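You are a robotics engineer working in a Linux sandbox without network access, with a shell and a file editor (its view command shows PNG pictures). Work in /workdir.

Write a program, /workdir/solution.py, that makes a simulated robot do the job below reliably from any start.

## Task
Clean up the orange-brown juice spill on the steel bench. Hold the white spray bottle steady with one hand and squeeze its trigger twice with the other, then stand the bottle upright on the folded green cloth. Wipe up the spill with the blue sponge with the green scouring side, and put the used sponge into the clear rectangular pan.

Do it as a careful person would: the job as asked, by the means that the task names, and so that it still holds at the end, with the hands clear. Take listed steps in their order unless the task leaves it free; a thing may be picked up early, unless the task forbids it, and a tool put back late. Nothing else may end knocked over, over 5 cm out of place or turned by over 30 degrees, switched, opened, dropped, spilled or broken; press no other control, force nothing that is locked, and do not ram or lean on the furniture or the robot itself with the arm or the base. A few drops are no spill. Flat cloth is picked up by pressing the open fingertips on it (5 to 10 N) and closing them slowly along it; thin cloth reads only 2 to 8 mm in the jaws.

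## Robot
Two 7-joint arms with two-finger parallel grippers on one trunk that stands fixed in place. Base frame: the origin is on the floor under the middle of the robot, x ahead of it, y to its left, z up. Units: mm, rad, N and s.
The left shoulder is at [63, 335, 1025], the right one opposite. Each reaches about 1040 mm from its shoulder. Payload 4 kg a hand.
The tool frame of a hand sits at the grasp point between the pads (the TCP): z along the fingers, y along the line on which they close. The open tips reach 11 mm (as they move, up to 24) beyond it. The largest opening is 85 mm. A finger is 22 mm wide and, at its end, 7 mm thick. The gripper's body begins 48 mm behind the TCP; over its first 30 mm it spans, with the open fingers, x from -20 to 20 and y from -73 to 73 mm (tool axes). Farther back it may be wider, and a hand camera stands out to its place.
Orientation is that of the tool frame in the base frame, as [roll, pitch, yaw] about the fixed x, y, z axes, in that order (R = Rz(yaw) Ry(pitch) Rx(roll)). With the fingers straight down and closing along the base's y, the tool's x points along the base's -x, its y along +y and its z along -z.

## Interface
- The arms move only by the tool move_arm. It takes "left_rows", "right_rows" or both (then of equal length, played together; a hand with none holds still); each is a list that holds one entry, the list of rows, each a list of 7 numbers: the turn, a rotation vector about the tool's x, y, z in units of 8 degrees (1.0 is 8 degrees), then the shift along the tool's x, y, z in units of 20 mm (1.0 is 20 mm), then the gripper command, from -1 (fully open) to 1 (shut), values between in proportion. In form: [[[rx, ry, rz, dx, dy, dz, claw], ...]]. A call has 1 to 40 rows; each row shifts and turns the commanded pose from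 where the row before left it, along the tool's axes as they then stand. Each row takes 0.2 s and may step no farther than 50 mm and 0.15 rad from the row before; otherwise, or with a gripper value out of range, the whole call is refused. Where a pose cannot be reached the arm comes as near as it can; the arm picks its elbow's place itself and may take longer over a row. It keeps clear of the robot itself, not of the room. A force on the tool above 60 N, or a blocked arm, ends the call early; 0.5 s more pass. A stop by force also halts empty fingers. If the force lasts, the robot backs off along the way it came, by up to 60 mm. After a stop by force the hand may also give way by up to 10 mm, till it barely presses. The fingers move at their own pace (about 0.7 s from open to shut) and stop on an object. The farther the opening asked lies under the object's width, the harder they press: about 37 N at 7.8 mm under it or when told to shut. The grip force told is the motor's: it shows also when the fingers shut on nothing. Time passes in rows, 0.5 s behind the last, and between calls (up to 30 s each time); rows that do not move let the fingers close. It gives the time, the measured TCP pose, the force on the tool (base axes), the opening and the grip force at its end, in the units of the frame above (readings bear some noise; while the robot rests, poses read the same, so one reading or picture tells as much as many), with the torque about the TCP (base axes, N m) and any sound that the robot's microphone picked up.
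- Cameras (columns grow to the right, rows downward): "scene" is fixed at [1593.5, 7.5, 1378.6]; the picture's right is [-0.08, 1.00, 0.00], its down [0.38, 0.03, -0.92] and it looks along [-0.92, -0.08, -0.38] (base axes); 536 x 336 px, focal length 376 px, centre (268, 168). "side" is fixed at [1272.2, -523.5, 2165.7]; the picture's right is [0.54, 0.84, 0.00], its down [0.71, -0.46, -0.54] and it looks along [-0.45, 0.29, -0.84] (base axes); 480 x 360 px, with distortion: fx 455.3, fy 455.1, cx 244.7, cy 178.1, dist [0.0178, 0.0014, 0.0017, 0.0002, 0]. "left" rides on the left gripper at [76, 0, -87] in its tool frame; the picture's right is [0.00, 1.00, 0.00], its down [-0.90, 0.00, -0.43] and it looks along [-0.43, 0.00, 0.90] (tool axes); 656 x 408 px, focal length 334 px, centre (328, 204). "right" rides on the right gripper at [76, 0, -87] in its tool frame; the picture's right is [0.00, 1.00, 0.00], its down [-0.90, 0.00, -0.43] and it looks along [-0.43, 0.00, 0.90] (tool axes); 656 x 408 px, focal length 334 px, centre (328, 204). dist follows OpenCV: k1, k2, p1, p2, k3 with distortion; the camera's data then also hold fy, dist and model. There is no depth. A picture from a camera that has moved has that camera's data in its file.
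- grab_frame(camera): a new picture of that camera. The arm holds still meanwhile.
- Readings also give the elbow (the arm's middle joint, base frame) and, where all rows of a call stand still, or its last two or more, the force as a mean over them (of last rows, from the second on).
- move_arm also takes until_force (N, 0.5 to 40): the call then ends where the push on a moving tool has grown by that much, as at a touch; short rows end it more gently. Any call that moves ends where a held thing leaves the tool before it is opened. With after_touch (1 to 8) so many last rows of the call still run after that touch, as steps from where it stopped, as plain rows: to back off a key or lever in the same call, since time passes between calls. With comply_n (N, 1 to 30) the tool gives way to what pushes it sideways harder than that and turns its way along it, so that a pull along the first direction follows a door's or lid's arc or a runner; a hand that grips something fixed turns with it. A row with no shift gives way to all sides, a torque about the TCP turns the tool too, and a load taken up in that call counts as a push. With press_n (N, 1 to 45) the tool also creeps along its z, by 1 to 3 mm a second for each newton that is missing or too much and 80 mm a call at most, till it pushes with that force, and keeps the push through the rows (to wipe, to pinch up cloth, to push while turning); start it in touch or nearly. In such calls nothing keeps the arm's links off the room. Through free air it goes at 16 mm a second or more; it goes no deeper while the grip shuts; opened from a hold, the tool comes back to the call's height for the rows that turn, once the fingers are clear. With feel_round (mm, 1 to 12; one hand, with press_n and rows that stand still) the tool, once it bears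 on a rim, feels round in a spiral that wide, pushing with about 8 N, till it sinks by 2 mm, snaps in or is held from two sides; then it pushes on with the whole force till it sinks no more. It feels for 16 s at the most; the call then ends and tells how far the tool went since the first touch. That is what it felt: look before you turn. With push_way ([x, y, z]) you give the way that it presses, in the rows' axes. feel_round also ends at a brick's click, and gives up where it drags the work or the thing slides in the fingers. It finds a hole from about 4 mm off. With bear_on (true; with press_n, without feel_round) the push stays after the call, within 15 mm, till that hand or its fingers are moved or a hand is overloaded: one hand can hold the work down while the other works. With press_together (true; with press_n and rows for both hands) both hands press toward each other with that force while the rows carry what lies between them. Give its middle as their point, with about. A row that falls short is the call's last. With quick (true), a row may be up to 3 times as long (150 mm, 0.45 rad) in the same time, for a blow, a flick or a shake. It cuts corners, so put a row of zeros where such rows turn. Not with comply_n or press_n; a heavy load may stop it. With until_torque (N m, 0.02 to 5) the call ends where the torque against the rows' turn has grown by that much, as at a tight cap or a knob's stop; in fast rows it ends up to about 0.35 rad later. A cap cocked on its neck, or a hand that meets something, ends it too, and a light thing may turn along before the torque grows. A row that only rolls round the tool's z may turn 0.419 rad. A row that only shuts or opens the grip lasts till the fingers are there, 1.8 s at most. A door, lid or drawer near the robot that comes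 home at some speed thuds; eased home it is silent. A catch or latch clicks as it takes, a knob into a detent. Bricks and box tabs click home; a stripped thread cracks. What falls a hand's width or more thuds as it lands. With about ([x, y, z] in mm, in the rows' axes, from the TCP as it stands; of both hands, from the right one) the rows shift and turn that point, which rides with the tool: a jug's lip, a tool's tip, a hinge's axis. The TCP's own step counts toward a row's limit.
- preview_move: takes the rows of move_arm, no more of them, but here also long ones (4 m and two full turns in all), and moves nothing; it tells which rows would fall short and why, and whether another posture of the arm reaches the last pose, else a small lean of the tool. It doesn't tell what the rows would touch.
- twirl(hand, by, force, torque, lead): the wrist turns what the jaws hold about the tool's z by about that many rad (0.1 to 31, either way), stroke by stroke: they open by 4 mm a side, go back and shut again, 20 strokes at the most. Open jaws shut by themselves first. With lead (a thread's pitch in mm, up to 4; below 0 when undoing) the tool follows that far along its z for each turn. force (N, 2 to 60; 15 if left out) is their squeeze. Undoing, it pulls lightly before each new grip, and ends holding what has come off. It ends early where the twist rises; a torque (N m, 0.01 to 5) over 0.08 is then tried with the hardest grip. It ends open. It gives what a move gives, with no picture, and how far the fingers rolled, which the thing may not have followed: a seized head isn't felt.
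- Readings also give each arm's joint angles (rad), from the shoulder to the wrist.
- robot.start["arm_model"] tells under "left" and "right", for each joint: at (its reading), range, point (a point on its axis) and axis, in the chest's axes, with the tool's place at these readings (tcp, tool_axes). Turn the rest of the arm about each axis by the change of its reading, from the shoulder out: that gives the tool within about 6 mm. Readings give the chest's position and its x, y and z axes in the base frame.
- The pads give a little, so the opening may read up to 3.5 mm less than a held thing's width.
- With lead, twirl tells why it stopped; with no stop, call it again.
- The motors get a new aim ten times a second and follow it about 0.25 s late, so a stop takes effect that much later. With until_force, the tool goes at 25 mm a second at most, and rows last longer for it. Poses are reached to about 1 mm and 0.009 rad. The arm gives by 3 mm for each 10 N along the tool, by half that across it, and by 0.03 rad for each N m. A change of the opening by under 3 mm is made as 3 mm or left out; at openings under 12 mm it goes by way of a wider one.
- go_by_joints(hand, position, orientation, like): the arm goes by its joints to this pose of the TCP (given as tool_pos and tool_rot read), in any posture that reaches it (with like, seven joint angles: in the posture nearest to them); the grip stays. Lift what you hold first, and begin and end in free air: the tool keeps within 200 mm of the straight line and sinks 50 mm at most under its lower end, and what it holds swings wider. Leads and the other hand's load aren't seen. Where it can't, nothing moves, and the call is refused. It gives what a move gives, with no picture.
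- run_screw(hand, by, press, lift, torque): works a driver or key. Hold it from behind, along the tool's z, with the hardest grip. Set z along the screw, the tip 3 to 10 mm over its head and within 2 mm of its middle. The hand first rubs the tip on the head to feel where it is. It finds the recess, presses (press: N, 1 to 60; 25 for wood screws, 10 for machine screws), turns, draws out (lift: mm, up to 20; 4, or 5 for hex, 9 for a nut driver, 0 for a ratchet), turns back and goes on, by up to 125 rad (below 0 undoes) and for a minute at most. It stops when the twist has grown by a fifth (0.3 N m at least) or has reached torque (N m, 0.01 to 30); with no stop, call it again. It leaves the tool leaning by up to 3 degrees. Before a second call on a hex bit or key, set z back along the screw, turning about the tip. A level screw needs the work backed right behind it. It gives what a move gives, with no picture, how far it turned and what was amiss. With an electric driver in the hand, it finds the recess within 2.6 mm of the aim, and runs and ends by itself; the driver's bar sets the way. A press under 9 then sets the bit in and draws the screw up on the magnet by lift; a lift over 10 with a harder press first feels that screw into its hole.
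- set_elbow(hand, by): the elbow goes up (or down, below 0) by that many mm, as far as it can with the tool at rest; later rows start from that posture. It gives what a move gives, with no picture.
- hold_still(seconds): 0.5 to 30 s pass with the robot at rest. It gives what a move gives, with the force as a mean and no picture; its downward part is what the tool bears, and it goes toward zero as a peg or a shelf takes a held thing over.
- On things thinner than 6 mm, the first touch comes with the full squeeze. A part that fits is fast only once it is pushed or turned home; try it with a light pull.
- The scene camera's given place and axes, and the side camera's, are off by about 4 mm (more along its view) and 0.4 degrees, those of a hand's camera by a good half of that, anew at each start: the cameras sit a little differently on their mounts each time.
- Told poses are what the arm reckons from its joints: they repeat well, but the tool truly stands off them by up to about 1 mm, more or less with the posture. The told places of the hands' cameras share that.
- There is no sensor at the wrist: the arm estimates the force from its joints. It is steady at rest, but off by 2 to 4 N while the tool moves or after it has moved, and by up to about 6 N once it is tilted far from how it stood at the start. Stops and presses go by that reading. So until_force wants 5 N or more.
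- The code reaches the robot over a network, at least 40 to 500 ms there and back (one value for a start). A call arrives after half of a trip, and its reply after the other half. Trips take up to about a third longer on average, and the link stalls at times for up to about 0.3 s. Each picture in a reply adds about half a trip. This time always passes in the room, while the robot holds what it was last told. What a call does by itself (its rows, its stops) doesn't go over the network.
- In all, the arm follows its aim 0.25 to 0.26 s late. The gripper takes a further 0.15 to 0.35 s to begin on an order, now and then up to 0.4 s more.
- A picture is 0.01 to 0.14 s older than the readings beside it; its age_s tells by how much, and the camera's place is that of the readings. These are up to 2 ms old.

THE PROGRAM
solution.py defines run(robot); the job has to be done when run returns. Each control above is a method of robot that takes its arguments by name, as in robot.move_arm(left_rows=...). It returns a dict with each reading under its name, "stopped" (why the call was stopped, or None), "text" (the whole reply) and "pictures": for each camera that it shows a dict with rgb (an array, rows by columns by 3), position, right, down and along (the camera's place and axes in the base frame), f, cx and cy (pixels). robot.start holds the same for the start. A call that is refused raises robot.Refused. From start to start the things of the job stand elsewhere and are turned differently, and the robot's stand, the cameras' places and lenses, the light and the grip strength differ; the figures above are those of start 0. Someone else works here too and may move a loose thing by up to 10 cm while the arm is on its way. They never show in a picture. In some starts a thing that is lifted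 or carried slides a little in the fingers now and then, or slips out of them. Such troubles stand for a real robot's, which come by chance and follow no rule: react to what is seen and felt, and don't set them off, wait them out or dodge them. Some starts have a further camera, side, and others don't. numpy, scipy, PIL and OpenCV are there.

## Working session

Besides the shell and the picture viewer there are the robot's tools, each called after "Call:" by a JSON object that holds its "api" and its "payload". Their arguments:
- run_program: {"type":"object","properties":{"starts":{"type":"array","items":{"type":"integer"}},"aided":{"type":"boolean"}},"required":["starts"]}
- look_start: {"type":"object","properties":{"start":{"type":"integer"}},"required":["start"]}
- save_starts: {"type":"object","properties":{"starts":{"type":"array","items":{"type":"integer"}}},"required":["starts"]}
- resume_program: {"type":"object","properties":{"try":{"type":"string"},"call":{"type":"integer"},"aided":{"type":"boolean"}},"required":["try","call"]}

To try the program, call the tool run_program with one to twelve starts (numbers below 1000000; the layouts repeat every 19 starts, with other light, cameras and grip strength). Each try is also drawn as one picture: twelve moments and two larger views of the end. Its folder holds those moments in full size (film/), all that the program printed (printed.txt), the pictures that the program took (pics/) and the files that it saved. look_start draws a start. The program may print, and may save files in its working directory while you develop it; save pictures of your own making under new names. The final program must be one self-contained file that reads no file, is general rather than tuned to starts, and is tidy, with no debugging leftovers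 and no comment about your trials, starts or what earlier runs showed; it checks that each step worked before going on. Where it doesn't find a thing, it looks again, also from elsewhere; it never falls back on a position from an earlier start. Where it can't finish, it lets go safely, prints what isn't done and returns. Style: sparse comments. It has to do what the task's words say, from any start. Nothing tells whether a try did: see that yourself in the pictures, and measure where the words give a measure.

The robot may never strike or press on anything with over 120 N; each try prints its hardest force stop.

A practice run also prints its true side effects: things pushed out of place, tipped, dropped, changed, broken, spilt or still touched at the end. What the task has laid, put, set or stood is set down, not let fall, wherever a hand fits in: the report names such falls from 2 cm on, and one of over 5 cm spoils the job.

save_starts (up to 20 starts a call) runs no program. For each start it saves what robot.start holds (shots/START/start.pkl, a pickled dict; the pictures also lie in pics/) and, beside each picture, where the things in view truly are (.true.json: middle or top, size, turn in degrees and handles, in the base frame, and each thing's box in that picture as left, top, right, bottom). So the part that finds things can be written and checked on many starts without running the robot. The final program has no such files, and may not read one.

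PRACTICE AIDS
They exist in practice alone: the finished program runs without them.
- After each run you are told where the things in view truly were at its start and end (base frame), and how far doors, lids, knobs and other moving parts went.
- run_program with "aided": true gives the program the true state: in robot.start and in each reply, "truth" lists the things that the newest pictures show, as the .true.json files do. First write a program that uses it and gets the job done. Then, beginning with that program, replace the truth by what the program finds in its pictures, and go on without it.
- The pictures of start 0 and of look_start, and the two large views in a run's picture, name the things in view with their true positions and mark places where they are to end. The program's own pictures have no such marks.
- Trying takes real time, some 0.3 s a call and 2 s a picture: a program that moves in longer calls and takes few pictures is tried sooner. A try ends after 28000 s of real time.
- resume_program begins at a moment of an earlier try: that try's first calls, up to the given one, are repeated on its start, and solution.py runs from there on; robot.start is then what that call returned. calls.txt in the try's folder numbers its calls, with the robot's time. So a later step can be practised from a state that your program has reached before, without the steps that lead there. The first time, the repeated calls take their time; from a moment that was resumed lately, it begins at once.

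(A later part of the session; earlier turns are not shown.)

```bash
cd /workdir && cat src/c_arm.py
```

```text
# ---------------------------------------------------------------- the arms

Box = namedtuple("Box", "pose low high")
Plan = namedtuple("Plan", "cost way joints note")
ROOM = [Box(np.eye(4), (480, -2000, 0), (2000, 2000, BENCH)), Box(np.eye(4), (-150, -500, 0), (200, 500, 760)),
        Box(np.eye(4), (-85, -35, 0), (-20, 35, 2000))]
CLUTTER = Box(np.eye(4), (520, -2000, 0), (2000, 2000, BENCH + 100))


class Trouble(Exception):
    """A step did not work."""


class Refusal(Trouble):
    """The robot did not take a call."""


def box_of(pose, shape):
    return Box(pose, (-shape[0], -shape[1], 0), shape)


def boxes_of_bottle(pose):
    return [Box(pose, (-54, -29, 0), (54, 29, 125)), Box(pose, (-42, -22, 125), (58, 22, 271))]


def clearance(points, radii, boxes, balls=()):
    """The least gap between the obstacles and balls at points[..., n, 3]."""
    least = np.full(points.shape[:-1], np.inf)
    for box in boxes:
        local = apply(np.linalg.inv(box.pose), points)
        out = np.maximum(box.low - local, local - box.high)
        least = np.minimum(least, np.linalg.norm(np.maximum(out, 0), axis=-1) + np.minimum(out.max(-1), 0))
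    for ball in balls:
        least = np.minimum(least, np.linalg.norm(points - ball[:3], axis=-1) - ball[3])
    return (least - radii).min(-1)


def zyz_angles(M):
    a, b, c = math.atan2(M[1, 2], M[0, 2]), math.acos(np.clip(M[2, 2], -1, 1)), math.atan2(M[2, 1], -M[2, 0])
    return (a, b, c), (a - math.copysign(math.pi, a), -b, c - math.copysign(math.pi, c))


class Chain:
    """An arm's kinematics, for many postures at once."""

    LINK_RADII = np.array([55, 55, 55, 55, 50, 50, 50])

    def __init__(self, start, side):
        model = start["arm_model"][side]
        axes, origin = np.array(start["chest axes"]).T, np.array(start["chest position"])
        self.at = np.array(model["at"])
        self.low, self.high = np.array(model["range"]).T
        self.points = np.array(model["point"]) @ axes.T + origin
        self.axes = np.array([unit(axes @ a) for a in model["axis"]])
        self.tcp = axes @ model["tcp"] + origin
        self.rot = Rotation.from_matrix(axes @ np.array(model["tool_axes"]).T).as_matrix()
        self.skews = [np.cross(np.eye(3), a) for a in self.axes]
        tcp, _, P, A = (v[0] for v in self.forward(np.zeros((1, 7))))
        self.signs = np.sign(A.sum(1))
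        self.shoulder = P[1]
        self.upper, self.fore, self.hand = np.diff([P[1, 2], P[3, 2], P[5, 2], tcp[2]])
        self.most_leverage = 1760       # at which the shoulder still lifts the full bottle

    def forward(self, q):
        """The tool's place and axes, and each joint's point and axis."""
        R, t = np.tile(np.eye(3), (len(q), 1, 1)), np.zeros((len(q), 3))
        P, A = np.empty((len(q), 7, 3)), np.empty((len(q), 7, 3))
        for i, K in enumerate(self.skews):
            d = (q[:, i] - self.at[i])[:, None, None]
            P[:, i], A[:, i] = R @ self.points[i] + t, R @ self.axes[i]
            R = R @ (np.eye(3) + np.sin(d) * K + (1 - np.cos(d)) * (K @ K))
            t = P[:, i] - R @ self.points[i]
        return R @ self.tcp + t, R @ self.rot, P, A

    def links(self, q):
        """Points along the upper arm and the forearm."""
        P = self.forward(q)[2]
        return np.stack([P[:, i] + t * (P[:, i + 2] - P[:, i]) for i in (1, 3) for t in (0.25, 0.5, 0.75, 1)], 1)[:, :7]

    def toward(self, q, T):
        """One least-motion step toward a pose, as the arm's own control takes it, and the error before it."""
        tcp, rot, P, A = self.forward(q)
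        J = np.concatenate([np.cross(A, tcp[:, None] - P) / 1000, A], 2)
        E = T[:3, :3] @ rot.transpose(0, 2, 1)
        error = np.hstack([(T[:3, 3] - tcp) / 1000, (E[:, [2, 0, 1], [1, 2, 0]] - E[:, [1, 2, 0], [2, 0, 1]]) / 2])
        w = np.linalg.solve(J.transpose(0, 2, 1) @ J + 1e-5 * np.eye(6), error[..., None])
        return q + (J @ w)[..., 0], np.linalg.norm(error, axis=1)

    def limbs(self, T):
        """The directions of the upper arm and the forearm for raised elbows that bring the tool to a pose."""
        wrist = T[:3, 3] - self.hand * T[:3, 2] - self.shoulder
        d, v = np.linalg.norm(wrist), unit(wrist)
        along = (self.upper ** 2 - self.fore ** 2 + d * d) / (2 * d)
        high, across = unit(UP - v * v[2]), math.sqrt(max(self.upper ** 2 - along ** 2, 1))
        swivel = np.radians(np.arange(-60, 61, 15))[:, None]
        elbows = v * along + across * (np.cos(swivel) * high + np.sin(swivel) * np.cross(v, high))
        return elbows / self.upper, (wrist - elbows) / self.fore

    def leverage(self, upper, fore, hand):
        """The summed lever arms of elbow, wrist and tool about the shoulder, from the limbs' directions."""
        outward = upper[..., :2] / np.linalg.norm(upper[..., :2], axis=-1, keepdims=True)
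        return ((3 * self.upper * upper + 2 * self.fore * fore + self.hand * hand)[..., :2] * outward).sum(-1)

    def leverage_at(self, q):
        tcp, _, P, _ = self.forward(q)
        return self.leverage((P[:, 3] - P[:, 1]) / self.upper, (P[:, 5] - P[:, 3]) / self.fore, (tcp - P[:, 5]) / self.hand)

    def strain(self, T, heavy=False):
        """A quick measure of how near a pose lies to the arm's limits; infinite beyond them."""
        stretch = np.linalg.norm(T[:3, 3] - self.hand * T[:3, 2] - self.shoulder) / (self.upper + self.fore)
        if not 0.36 < stretch < 0.992:
            return np.inf
        upper, fore = self.limbs(T)
        bend = math.acos(min((fore @ T[:3, 2]).max(), 1))
        spare = self.most_leverage - self.leverage(upper, fore, T[:3, 2])[2:-2].min() if heavy else np.inf
        if bend > 1.9 or spare < 0:
            return np.inf
        return 2 * (ramp(stretch, 0.93, 0.99) + ramp(stretch, 0.5, 0.36) + ramp(spare, 100, 0)) + 3 * ramp(bend, 1.45, 1.9)

    def slack(self, q):
        return np.minimum(q - self.low, self.high - q).min(-1)

    def postures(self, T):
        """Postures with the elbow up that reach a pose."""
        found = []
        for u, f in zip(*self.limbs(T)):
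            n = unit(np.cross(u, f))
            upper, fore = (np.column_stack([np.cross(n, w), n, w]) for w in (u, f))
            for a, b in itertools.product(zyz_angles(upper), zyz_angles(fore.T @ T[:3, :3] @ np.diag([-1, -1, 1]))):
                found.append(np.array([*a, math.acos(min(u @ f, 1)), *b]) * self.signs)
        q = np.array(found)
        for _ in range(5):
            q, error = self.toward(q, T)
        return q[(error < 2e-3) & (self.slack(q) > 0.1)]

    def track(self, q, poses):
        """The joint paths on which the postures would follow the poses, and their worst errors."""
        path, worst = [q], np.zeros(len(q))
        for T in poses:
            for _ in range(3):
                q, error = self.toward(q, T)
            worst = np.maximum(worst, error)
            path.append(q)
        return np.stack(path, 1), worst


class Link:
    """The robot and its latest readings."""

    def __init__(self, robot):
        self.robot, self.readings = robot, robot.start

    def call(self, name, **arguments):
        try:
            reply = getattr(self.robot, name)(**arguments)
        except self.robot.Refused as refusal:
            raise Refusal(f"{name} was refused: {refusal}") from refusal
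        self.readings = {**self.readings, **reply}
        return reply


class Arm:
    def __init__(self, link, side):
        self.link, self.side, self.other = link, side, None
        self.chain = Chain(link.readings, side)
        self.out = 1 if side == "left" else -1
        self.claw = -1.0
        self.held = self.hold = self.width = None       # what it holds, its pose in the tool frame, its width

    def read(self, name):
        return self.link.readings[f"{self.side}_{name}"]

    @property
    def pose(self):
        T = shift(*self.read("tool_pos"))
        T[:3, :3] = Rotation.from_euler("xyz", self.read("tool_rot")).as_matrix()
        return T

    @property
    def joints(self):
        return np.array(self.read("joint angles"))

    @property
    def opening(self):
        return self.read("gripper_width")

    def balls(self):
        """Balls that cover the arm and its hand as they stand."""
        links = np.column_stack([self.chain.links(self.joints[None])[0], Chain.LINK_RADII])
        return np.vstack([placed(self.pose, hand_balls(self.opening)), links])

    def play(self, rows, **options):
        """Runs rows; returns why they were stopped, or None."""
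        for i in range(0, len(rows), 40):
            chunk = [[float(v) for v in row] for row in rows[i:i + 40]]
            stopped = self.link.call("move_arm", **{f"{self.side}_rows": [chunk]}, **options)["stopped"]
            if stopped:
                return stopped
        return None

    def follow(self, way, step=35, angle=6, **options):
        """Goes along straight lines through the way; returns why it was stopped, or None."""
        poses = [self.pose]
        poses += in_steps(poses + list(way), step, angle)
        rows = [[*np.degrees(turn_between(A, B)) / 8, *(np.linalg.inv(A) @ B)[:3, 3] / 20, self.claw]
                for A, B in zip(poses, poses[1:])]
        return self.play(rows, **options)

    def move(self, *way, **options):
        stopped = self.follow(way, **options)
        distance, angle = gap(self.pose, way[-1])
        if not stopped and (distance > 3 or angle > 2):
            stopped = self.follow(way[-1:], **options)
            distance, angle = gap(self.pose, way[-1])
        if stopped or distance > 8 or angle > 4:
            raise Trouble(f"the {self.side} hand did not arrive: {stopped or 'it fell short'}")

    def grip(self, opening):
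        self.claw = float(np.clip(1 - 2 * opening / 85, -1, 1))
        self.play([[0, 0, 0, 0, 0, 0, self.claw]])

    def effort(self, way, boxes, opening=85, heavy=False):
        """A quick measure of how awkward poses are; infinite where the hand cannot get to them."""
        strain = 0
        for T in way:
            strain = max(strain, self.chain.strain(T, heavy))
            if np.isinf(strain):
                return strain
        hand = hand_balls(opening)
        room = clearance(np.array([apply(T, hand[:, :3]) for T in way]), hand[:, 3], ROOM[1:] + boxes).min()
        return strain + 2 * ramp(room, 25, 0) if room > 0 else np.inf

    def plan(self, choices, boxes, opening=None, here=False, heavy=False):
        """The cheapest of the choices (cost, way, note) with a posture to begin it in, or None.

        With here, the way is joined from the present pose and posture.
        """
        hand = hand_balls(self.opening if opening is None else opening)
        others = self.other.balls()
        best = None
        for base, way, note in sorted(choices, key=lambda c: c[0])[:40]:
            if best and base >= best.cost - 0.5:
                break
            if np.isinf(base) or any(np.isinf(self.chain.strain(T)) for T in way):
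                continue
            poses = [self.pose if here else way[0]]
            poses += in_steps(poses + list(way), 30, 5)
            points = np.array([apply(T, hand[:, :3]) for T in poses[1:]])
            room = clearance(points, hand[:, 3], ROOM[1:] + boxes, others).min()
            q = self.joints[None] if here else self.chain.postures(way[0])
            if room < 0 or not len(q):
                continue
            path, error = self.chain.track(q, poses[1:])
            links = self.chain.links(path.reshape(-1, 7)).reshape(len(q), -1, 7, 3)
            link_room = clearance(links, Chain.LINK_RADII, ROOM + boxes, others).min(1)
            slack = self.chain.slack(path[:, 1:]).min(1)
            jerk = np.abs(np.diff(path, axis=1)).max((1, 2))
            elbow = links[:, :, 3]
            cost = (base + 2 * ramp(room, 20, 0) + 2 * ramp(link_room, 70, 0) + 4 * ramp(slack, 0.45, 0)
                    + 5 * np.maximum(jerk - 0.15, 0) + ramp(elbow[..., 2].min(1), 1200, 1000)
                    + ramp((self.out * elbow[..., 1]).min(1), 200, 0) + 0.15 * np.abs(q - self.joints).sum(1))
            if heavy:
                spare = self.chain.most_leverage - self.chain.leverage_at(path.reshape(-1, 7)).reshape(len(q), -1)[:, 1:].max(1)
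                cost += np.where(spare > 0, ramp(spare, 60, 0), np.inf)
            cost[(error > 0.02) | (slack < 0.06) | (jerk > 0.5) | (link_room < 5)] = np.inf
            if cost.min() < (best.cost if best else np.inf):
                best = Plan(cost.min(), list(way), None if here else q[cost.argmin()], note)
        return best

    def joint_room(self, postures, boxes):
        """The gap to the obstacles at each of the postures."""
        hand = hand_balls(self.opening)
        tcp, rot = self.chain.forward(postures)[:2]
        points = np.hstack([hand[:, :3] @ rot.transpose(0, 2, 1) + tcp[:, None], self.chain.links(postures)])
        return clearance(points, np.r_[hand[:, 3], Chain.LINK_RADII], ROOM + boxes + [CLUTTER], self.other.balls())

    def joint_route(self, goal, boxes):
        """Postures that lead to the goal through free air; detours raise the upper arm and straighten the elbow."""
        start = self.joints
        wanted = min(45, self.joint_room(np.array([start, goal]), boxes).min() - 2)

        def lifted(q, by, open_by):
            return q - np.array([0, by * np.sign(math.cos(q[2])), 0, open_by, 0, 0, 0])

        routes = [[goal]]
        for by, open_by in ((0.15, 0), (0.3, 0), (0.15, 0.3), (0.5, 0), (0.4, 0.4), (0, -0.5), (0.5, -0.4)):
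            routes += [[lifted((start + goal) / 2, by, open_by), goal],
                       [lifted(start, by, open_by), lifted(goal, by, open_by), goal]]
        best = (-np.inf, None)
        for route in routes:
            if self.chain.slack(np.array(route)).min() > 0.05:
                path = np.vstack([np.linspace(a, b, 30) for a, b in zip([start] + route, route)])
                room = self.joint_room(path, boxes).min()
                if room >= wanted:
                    return route
                best = best_of([best, (room, route)])
        if best[0] < 10:
            raise Trouble(f"there is no free way for the {self.side} arm")
        return best[1]

    def hop(self, goal, splits=5):
        """Goes to a posture in pieces that keep the tool near a straight line; tells whether the arm took each."""
        path = np.linspace(self.joints, goal, 11)
        tcp, rot = self.chain.forward(path)[:2]
        line = np.linspace(tcp[0], tcp[-1], 11)
        straight = np.linalg.norm(tcp - line, axis=1).max() < 110 and tcp[:, 2].min() > line[:, 2].min() - 30
        if straight or not splits:
            try:
                reply = self.link.call("go_by_joints", hand=self.side, position=tcp[-1].tolist(), like=goal.tolist(),
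                                       orientation=Rotation.from_matrix(rot[-1]).as_euler("xyz").tolist())
                if reply["stopped"]:
                    raise Trouble(f"the {self.side} arm was stopped: {reply['stopped']}")
                return np.abs(self.joints - goal).max() < 0.3
            except Refusal:
                if not splits:
                    raise
        middle = max(path[[5, 4, 6, 3, 7]], key=lambda q: min(*np.abs(q[[1, 5]]), 0.3))
        return self.hop(middle, splits - 1) and self.hop(goal, splits - 1)

    def begin(self, plan, boxes):
        """Goes to the plan's first pose, in its posture."""
        if plan.joints is None:
            self.move(plan.way[0])
            return
        for _ in range(4):
            if all(self.hop(q) for q in self.joint_route(plan.joints, boxes)) or max(gap(self.pose, plan.way[0])) < 5:
                return
        raise Trouble(f"the {self.side} arm did not take its posture")

    def go(self, choices, boxes):
        """Goes through free air to the best of the poses (cost, pose)."""
        choices = [(cost, [T], None) for cost, T in choices]
        plan, straight = self.plan(choices, boxes), self.plan(choices, boxes, here=True)
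        if straight and (not plan or straight.cost < plan.cost + 1.5):
            plan = straight
        if not plan:
            raise Trouble(f"the {self.side} hand cannot get where it should")
        self.begin(plan, boxes)
```

```bash
cd /workdir && sed -n 1,400p src/d_job.py
```

```text
# ---------------------------------------------------------------- the job

SHAPES = {"sponge": SPONGE, "cloth": CLOTH, "pan": PAN}
LEAST_SCORE = {"bottle": 0.28, "cloth": 0.42, "pan": 0.17, "sponge": 0.52}
CARRY = 50                      # a carried thing's height over the bench: it clears the sponge and the cloth
BEHIND, STEEP, IN_FRONT = tool(-12, 0, 101, 0, 13), tool(-14, 0, 95, 0, 23), yaw(180) @ tool(-12, 0, 95, 0, 12)
SPONGE_GRIP, SPONGE_FREE, NECK_FREE = 48, 73, 48       # openings
STATIONS = [(650, 280, 1200, 0, 65), (470, 380, 1200, -45, 15), (500, 230, 1250, 0, 35), (600, 480, 1200, 10, 55),
            (700, 200, 1220, -15, 50)]
POSTS = [(470, 380, 1200), (540, 430, 1220), (600, 340, 1250), (420, 480, 1250)]
ATTEMPTS = 16
Errand = namedtuple("Errand", "grip target lift")


def heading_of(T):
    """The heading of a tool pose with its camera on top."""
    return bearing(T[:3, 0] + T[:3, 2])


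def standing(x, y, heading, height=0):
    return shift(x, y, BENCH + height) @ yaw(heading)


def bottle_approach(arm, grasp):
    """Two poses to look from and the grasp, beginning as far off as the arm comfortably can."""
    ways = [[raised(backed(grasp, first), up), backed(grasp, second), grasp]
            for first, up, second in ((140, 120, 100), (110, 70, 100), (78, 85, 78))]
    return min(enumerate(ways), key=lambda w: 0.5 * w[0] + max(map(arm.chain.strain, w[1][:2])))[1]


def sponge_approach(grasp):
    return [raised(backed(grasp, 70), 70), raised(grasp, 50), grasp]


def sponge_grip(lean, skew=0, cant=0):
    """The tool in the sponge's frame: leaning along it, turned off its length, and leaning sideways."""
    return yaw(skew) @ shift(0, 0, 34 - abs(cant) / 5) @ roll(cant) @ tool(0, 0, 0, 0, 90 - lean)


def swung(A, B):
    """The way from one tool pose to another that turns through the forward headings."""
    middle = shift(*(A[:3, 3] + B[:3, 3]) / 2) @ yaw((heading_of(B) - heading_of(A)) / 2) @ shift(*-A[:3, 3]) @ A
    return [A, middle, B]


def pinch_way(bottle, height=202):
    """The trigger hand's way to where its fingers lie round the neck and the trigger."""
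    pinch = bottle @ tool(11.5, 0, height, 90, 0)
    return [backed(pinch, 170), backed(pinch, 90), pinch]


def lowest_point(bottle):
    """Where the edge of the bottle's base is lowest."""
    down = -bottle[2, :2] * (54, 29)
    return apply(bottle, [*(down * (54, 29) / max(np.linalg.norm(down), 1e-6)), 0])


def righting_way(bottle, turned, lean, cant):
    """The hand's way down to the lying bottle's neck, and round the edge of its base until it hangs upright."""
    edge = shift(*lowest_point(bottle)) @ yaw(bearing(bottle[:3, 2]))
    neck = shift(188, 0, np.linalg.norm((bottle - edge)[:3, 3]))
    grasp = backed(neck @ roll(cant) @ tool(0, 0, 0, 0, 90 + lean), 3 + abs(cant) / 5)
    tilts = np.linspace(math.degrees(math.asin(bottle[2, 2])), 90, 10)
    lifts = np.interp(range(10), (0, 3, 6, 9), (0, 4, 8, CARRY))
    arc = [raised(edge, lifts[k]) @ yaw(turned * ramp(k, 1, 6)) @ pitch(-tilts[k]) @ grasp for k in range(10)]
    return [raised(backed(arc[0], 80), 90), backed(arc[0], 60), *arc]


def cheapest(choices, count):
    return sorted((c for c in choices if np.isfinite(c[0])), key=lambda c: c[0])[:count]


def best_plan(plans):
    return min(((arm, plan) for arm, plan in plans if plan), key=lambda p: p[1].cost, default=(None, None))


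class Job:
    def __init__(self, robot):
        self.link = Link(robot)
        self.left, self.right = self.arms = Arm(self.link, "left"), Arm(self.link, "right")
        self.left.other, self.right.other = self.right, self.left
        self.offsets = {arm: camera_offset(View(robot.start["pictures"][arm.side]), arm.pose, arm.opening)
                        for arm in self.arms}
        self.seen, self.spill = {}, None
        self.views, self.bottle_views = [], []      # of the last survey; of the bottle where it now stands
        self.squeezes, self.lifted, self.wiped = 0, False, False

    # ------------------------------------------------------------ where things are

    def where(self, name):
        return next((arm.pose @ arm.hold for arm in self.arms if arm.held == name), self.seen.get(name))

    def boxes(self, *but):
        boxes = [box_of(self.where(name), shape) for name, shape in SHAPES.items() if name in self.seen and name not in but]
        if "bottle" not in self.seen:
            return boxes + [Box(np.eye(4), (540, -200, 0), (1100, 750, BENCH + 290))]
        return boxes + ([] if "bottle" in but else boxes_of_bottle(self.where("bottle")))

    def look(self):
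        """Views from the hands; the bottle fills the picture of one that holds it."""
        blinds = [placed(self.where("bottle"), BOTTLE_BALLS)] if "bottle" in self.seen else []
        blinds += [placed(self.where("sponge"), SPONGE_BALLS) for arm in self.arms if arm.held == "sponge"]
        views = []
        for arm in self.arms:
            if arm.held != "bottle":
                picture = self.link.call("grab_frame", camera=arm.side)["pictures"][arm.side]
                other = arm.other.balls()
                views.append(View(picture, np.vstack([arm.balls(), other]), np.vstack([other, *blinds]), self.offsets[arm]))
        return views

    def find(self, name, views, known, near=None):
        """The thing's pose, anywhere or around an earlier pose, or None."""
        if name == "bottle" and near is None:
            score, pose = best_of(find_bottle(views, rest) for rest in self.rests())
        elif name == "bottle":
            score, pose = refind_bottle(views, self.rests(), near)
        elif name == "cloth":
            score, pose = find_cloth(views, near)
        elif name == "pan":
            score, pose = find_pan(views, near)
        elif "cloth" in known and "pan" in known:
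            score, pose = find_sponge(views, known["cloth"], known["pan"], near)
        else:
            return None
        if score < LEAST_SCORE[name] or (name == "bottle" and lies(pose) and score < 0.42):
            return None
        if near is not None and name != "bottle":
            pose = min((pose @ yaw(a) for a in range(0, 360, 90 if name == "cloth" else 180)), key=lambda T: gap(T, near)[1])
        return pose

    def rests(self):
        """The ways in which the bottle may rest by now."""
        fallen = [standing(0, 0, 0, 28) @ roll(side) for side in (90, -90)] + [standing(0, 0, 0, 53) @ pitch(89)]
        return [standing(0, 0, 0)] + [standing(0, 0, 0, CLOTH[2])] * (self.squeezes > 0) + fallen * self.lifted

    def survey(self):
        """Finds everything afresh, looking from more places while something is missing."""
        self.views, found = [], {}
        for count, (x, y, z, heading, dip) in enumerate(STATIONS):
            for arm in self.arms:
                arm.go([(0, tool(x, arm.out * y, z, arm.out * heading, dip))], self.boxes())
                if arm.opening > 5:
                    arm.grip(0)
            self.views += self.look()
            if count == 0:
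                continue
            for name in LEAST_SCORE:
                for near in (None, self.seen[name]) if self.seen else (None,):
                    pose = found[name] if name in found else self.find(name, self.views, found, near)
                    if pose is not None:
                        found[name] = pose
            if self.spill is None:
                self.spill = find_spill(self.views)
            missing = [name for name in LEAST_SCORE if name not in found] + ["spill"] * (self.spill is None)
            if not missing:
                self.seen, self.bottle_views = found, list(self.views)
                return
        raise Trouble("could not find the " + " and the ".join(missing))

    def relocate(self, name):
        """Looks at a thing again; tells whether it still lies as it did."""
        before, views = self.seen[name], self.look()
        pose = self.find(name, views, self.seen, before)
        if pose is None:
            raise Trouble(f"the {name} is not where it was")
        if name == "bottle":
            pose = self.merge_bottle_views(views, before, pose)
        self.seen[name] = pose
        distance, angle = gap(pose, before)
        return distance < 16 and angle < 12

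    def merge_bottle_views(self, views, before, fresh):
        """The bottle's pose from these views and the earlier ones, unless these alone put it clearly elsewhere."""
        self.bottle_views = self.bottle_views[-6:] + views
        joint = refit_bottle(self.bottle_views, before)[1]
        agreed, alone = (BottleFit(views, T).quality(T) for T in (joint, fresh))
        if max(gap(joint, fresh)) < 8 or agreed > 0.8 * alone:
            return joint
        self.bottle_views = views
        return fresh

    def watch(self, arm, name, posts=()):
        """Takes a hand out of the way, or to one of the given posts, with its camera on a thing."""
        choices = []
        for cost, post in enumerate([*posts, *((x, arm.out * y, z) for x, y, z in POSTS)]):
            d = self.where(name)[:3, 3] - post
            dip = math.degrees(math.atan2(-d[2], math.hypot(d[0], d[1]))) - 18
            choices.append((cost, tool(*post, bearing(d), dip)))
        arm.go(choices, self.boxes())

    def free_spots(self, name):
        """Places where the thing may be set down: where it is, and bare steel in line with the spill."""
        middle = self.spill.mean(0)
        grid = Grid((middle[0] - 60, middle[0] + 21), (middle[1] + 120, 520), BENCH, 40)
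        disc = np.array([[(x, y, 0) for x in range(-60, 61, 12) for y in range(-60, 61, 12) if math.hypot(x, y) < 62]])
        spots = [self.where(name)[:2, 3]]
        for point in grid.points.reshape(-1, 3):
            bare = np.max([v.sample(np.float32(v.plain), point + disc) for v in self.views], 0).mean()
            if bare > 0.93 and clearance(point[None] + 10 * UP, 80, self.boxes(name)) > 0:
                spots.append(point[:2])
        return spots

    # ------------------------------------------------------------ handling

    def set_down(self, arm, target):
        """Lowers the load toward the tool's target pose until it bears on something; tells whether it does."""
        for _ in range(3):
            stopped = arm.follow([raised(target, -10)], step=4, until_force=8 if arm.held == "bottle" else 5)
            self.check_hold(arm)
            if not stopped or arm.pose[2, 3] < target[2, 3] + 12:
                break
        return bool(stopped)

    def check_hold(self, arm):
        """Raises Trouble if the load has left the hand, or has slid so far that the jaws have moved."""
        name, moved = arm.held, abs(arm.opening - arm.width) > 2.5
        if arm.opening < 20 or arm.read("grasp_force") < 1.5:
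            self.seen[name], arm.held = arm.pose @ arm.hold, None
            raise Trouble(f"the {name} is not in the hand")
        if moved or "left the tool" in (self.link.readings["stopped"] or ""):
            arm.width = arm.opening
            if name == "bottle" and moved:
                arm.hold = arm.hold @ shift(0, 0, BENCH - lowest_point(self.where(name))[2])
            raise Trouble(f"the {name} has slid in the hand")

    def refit_held_bottle(self, arm):
        """Measures how the bottle sits in the hand with the other hand's camera."""
        views = self.look()
        fit = refit_bottle(views, self.where("bottle"), held_moves(arm.pose))
        if fit[0] < 0.5:
            fit = best_of([fit, find_held_bottle(views, arm.pose, self.where("bottle"))])
        if fit[0] < LEAST_SCORE["bottle"]:
            raise Trouble("the bottle is not to be seen in the hand")
        arm.hold = np.linalg.inv(arm.pose) @ fit[1]

    def carry(self, arm, *way):
        try:
            arm.move(*way, step=16, angle=3.5)
        finally:
            self.check_hold(arm)

    def let_go(self, arm, opening=None):
        """Opens the hand round a thing that stands, and draws back."""
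        name, pose = arm.held, arm.pose @ arm.hold
        arm.grip(opening or (NECK_FREE if arm.opening < 36 else 85))
        arm.held = None
        height = CLOTH[2] if name == "bottle" and pose[2, 3] > BENCH + CLOTH[2] / 2 else 0
        self.seen[name] = standing(*pose[:2, 3], bearing(pose[:3, 0]), height)
        if name == "bottle":
            arm.move(*bottle_approach(arm, arm.pose)[1::-1], step=18)
        else:
            arm.move(raised(arm.pose, 45), step=12)

    def take(self, arm, name, plan):
        """Goes in along the plan's first poses, grips and lifts; gives False if the thing has been moved or slips."""
        planned = np.linalg.inv(self.seen[name])
        arm.grip(85)
        arm.begin(plan, self.boxes())
        for stage in (1, 2):
            if not self.relocate(name):
                arm.move(plan.way[0])
                return False
            arm.move(self.seen[name] @ planned @ plan.way[stage], step=15)
        grasp = arm.pose
        arm.grip(0 if name == "bottle" else SPONGE_GRIP)
        arm.held, arm.hold, arm.width = name, np.linalg.inv(plan.note.grip), arm.opening
        if name == "bottle":
            self.bottle_views, self.lifted, arm.width = [], True, float(np.clip(arm.opening, 54, 60))
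        try:
            self.check_hold(arm)
            self.carry(arm, raised(grasp, plan.note.lift))
        except Trouble as trouble:
            print(f"Taking it again: {trouble}.")
            if arm.held:
                arm.follow([grasp], step=4, until_force=8)
            arm.held = None
            arm.grip(85)
            arm.move(*plan.way[1::-1], step=18)
            self.relocate(name)
        return arm.held == name

    def shift_to(self, arm, target, lift):
        """Carries the load to a pose on the bench and leaves it there."""
        name = arm.held
        end = target @ np.linalg.inv(arm.hold)
        self.carry(arm, *swung(arm.pose, raised(end, lift))[1:])
        self.set_down(arm, end)
        self.let_go(arm)
        if name == "sponge":
            arm.move(sponge_approach(end)[0])
        self.relocate(name)

    def run_errand(self, arm, name, plan):
        """Takes the thing, and moves it if the plan has a place for it; tells whether it is now in the hand."""
        if not plan:
            raise Trouble(f"the {name} is out of reach")
        self.watch(arm.other, name)
        if self.take(arm, name, plan) and plan.note.target is not None:
            self.shift_to(arm, plan.note.target, plan.note.lift)
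        if not arm.held:
            self.watch(arm, name)
        return arm.held == name

    # ------------------------------------------------------------ the bottle

    def aims(self, grip):
        """Ways (cost, upright tool pose, tilted tool pose) to point the nozzle at the spill."""
        choices, boxes = [], self.boxes("bottle")
        for heading, tilt in itertools.product(range(-95, -40, 10), (45, 38)):
            bottle = shift(0, 0, CARRY + 54 * math.sin(math.radians(tilt))) @ yaw(heading) @ pitch(tilt)
            nozzle = apply(bottle, NOZZLE)
            hit = nozzle - bottle[:3, 0] * nozzle[2] / bottle[2, 0]
            bottle = shift(*(self.spill.mean(0) - hit[:2]), BENCH) @ bottle
            way = [standing(*bottle[:2, 3], heading, CARRY + 6) @ grip, bottle @ grip]
            cost = abs(heading + 85) / 15 + (45 - tilt) / 10
            choices.append((cost + self.left.effort(way, boxes, heavy=True) + self.right.effort(pinch_way(bottle), boxes), way))
        return cheapest(choices, 12)

    def stands(self, grip):
        """Ways (cost, tool poses) to stand the bottle in the middle of the cloth and draw back."""
        choices = []
        for heading in range(-90, 46, 15):
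            down = standing(*self.seen["cloth"][:2, 3], heading, CLOTH[2]) @ grip
            way = [raised(down, CARRY - CLOTH[2]), *bottle_approach(self.left, down)[::-1]]
            choices.append((abs(heading + 45) / 60 + self.left.effort(way, self.boxes("bottle"), heavy=True), way))
        return cheapest(choices, 12)

    def plan_spraying(self):
        boxes, way = self.boxes("bottle"), bottle_approach(self.left, self.seen["bottle"] @ BEHIND)
        aims, stands, effort = self.aims(BEHIND), self.stands(BEHIND), self.left.effort(way, boxes, heavy=True)
        if not aims or not stands:
            raise Trouble(f"the {'cloth' if aims else 'spill'} is out of reach")
        choices = [(effort + aim_cost - aims[0][0] + stand_cost - stands[0][0],
                    way + swung(raised(way[-1], CARRY), aim[0]) + aim[::-1] + stand, Errand(BEHIND, None, CARRY))
                   for (aim_cost, aim), (stand_cost, stand) in itertools.product(aims[:3], stands[:3])]
        return self.left.plan(choices, boxes, 85, heavy=True)

    def plan_turning(self):
        """An arm and its plan to turn and shift the bottle so that the left hand can take it from behind."""
        bottle, boxes = self.seen["bottle"], self.boxes("bottle")
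        kinds = [(0, self.left, BEHIND), (3, self.left, STEEP), (4, self.right, BEHIND), (5, self.right, STEEP),
                 (6, self.right, IN_FRONT), (8, self.left, IN_FRONT)]
        targets = [standing(*spot, heading) for spot in self.free_spots("bottle") for heading in range(-180, 180, 15)]
        efforts = np.array([[arm.effort([backed(T @ grip, 100), T @ grip], boxes, heavy=True) for T in targets]
                            for _, arm, grip in kinds])
        afterwards = (2 * efforts + [[rank] for rank, _, _ in kinds]).min(0)
        afterwards += [gap(T, bottle)[0] / 300 + gap(T, bottle)[1] / 200 for T in targets]
        plans = []
        for lift in (CARRY, 0):
            penalty = [0 if lift else 4 if np.isfinite(cost) and self.slides_freely(bottle, T) else np.inf
                       for cost, T in zip(afterwards, targets)]
            for (_, arm, grip), effort in zip(kinds, efforts):
                way, choices = bottle_approach(arm, bottle @ grip), []
                costs = arm.effort(way, boxes, heavy=lift > 0) + effort + afterwards + penalty
                for cost, target in cheapest(zip(costs, targets), 12):
                    back = bottle_approach(arm, target @ grip)[::-1]
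                    carry = swung(raised(way[-1], lift), raised(back[0], lift))
                    choices.append((cost, way + carry + back, Errand(grip, target, lift)))
                plans.append((arm, arm.plan(choices, boxes, 85, heavy=lift > 0)))
        return best_plan(plans)

    def slides_freely(self, start, end):
        """Whether the bottle can be drawn over the bench from one pose to another."""
        line = np.linspace(start[:3, 3], end[:3, 3], 12) + 10 * UP
        wet = np.linalg.norm(line[:, None, :2] - self.spill[::10], axis=-1).min()
        return wet > 70 and clearance(line[2:], 66, self.boxes("bottle")) > 0

    def plan_righting(self):
        boxes = self.boxes("bottle", "cloth")
        ways = [(abs(turned) / 45 + abs(lean) / 15 + abs(cant) / 25, (turned, lean, cant)) for turned, lean, cant
                in itertools.product(range(-150, 151, 30), (-12, 0, 15), (0, -20, 20, -35, 35))]
        ways = [(cost, righting_way(self.seen["bottle"], *style), style) for cost, style in ways]
        return best_plan((arm, arm.plan([(cost + arm.effort(way, boxes, NECK_FREE), way, style)
                                         for cost, way, style in ways], boxes, NECK_FREE)) for arm in self.arms)

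    def right_bottle(self):
        """Stands the fallen bottle up again."""
        arm, plan = self.plan_righting()
        if not plan:
            raise Trouble("the fallen bottle is out of reach")
        self.watch(arm.other, "bottle")
        arm.grip(NECK_FREE)
        arm.begin(plan, self.boxes())
        if self.relocate("bottle"):
            way = righting_way(self.seen["bottle"], *plan.note)
            arm.move(way[1])
            arm.follow(way[2:3], step=5, until_force=8)
            arm.grip(0)
            arm.held, arm.hold, arm.width = "bottle", np.linalg.inv(arm.pose) @ self.seen["bottle"], arm.opening
            self.bottle_views = []
            self.check_hold(arm)
            self.carry(arm, *way[3:])
            self.put_aside(arm)
        self.watch(arm, "bottle")

    def take_bottle(self):
        for _ in range(8):
            if lies(self.seen["bottle"]):
```

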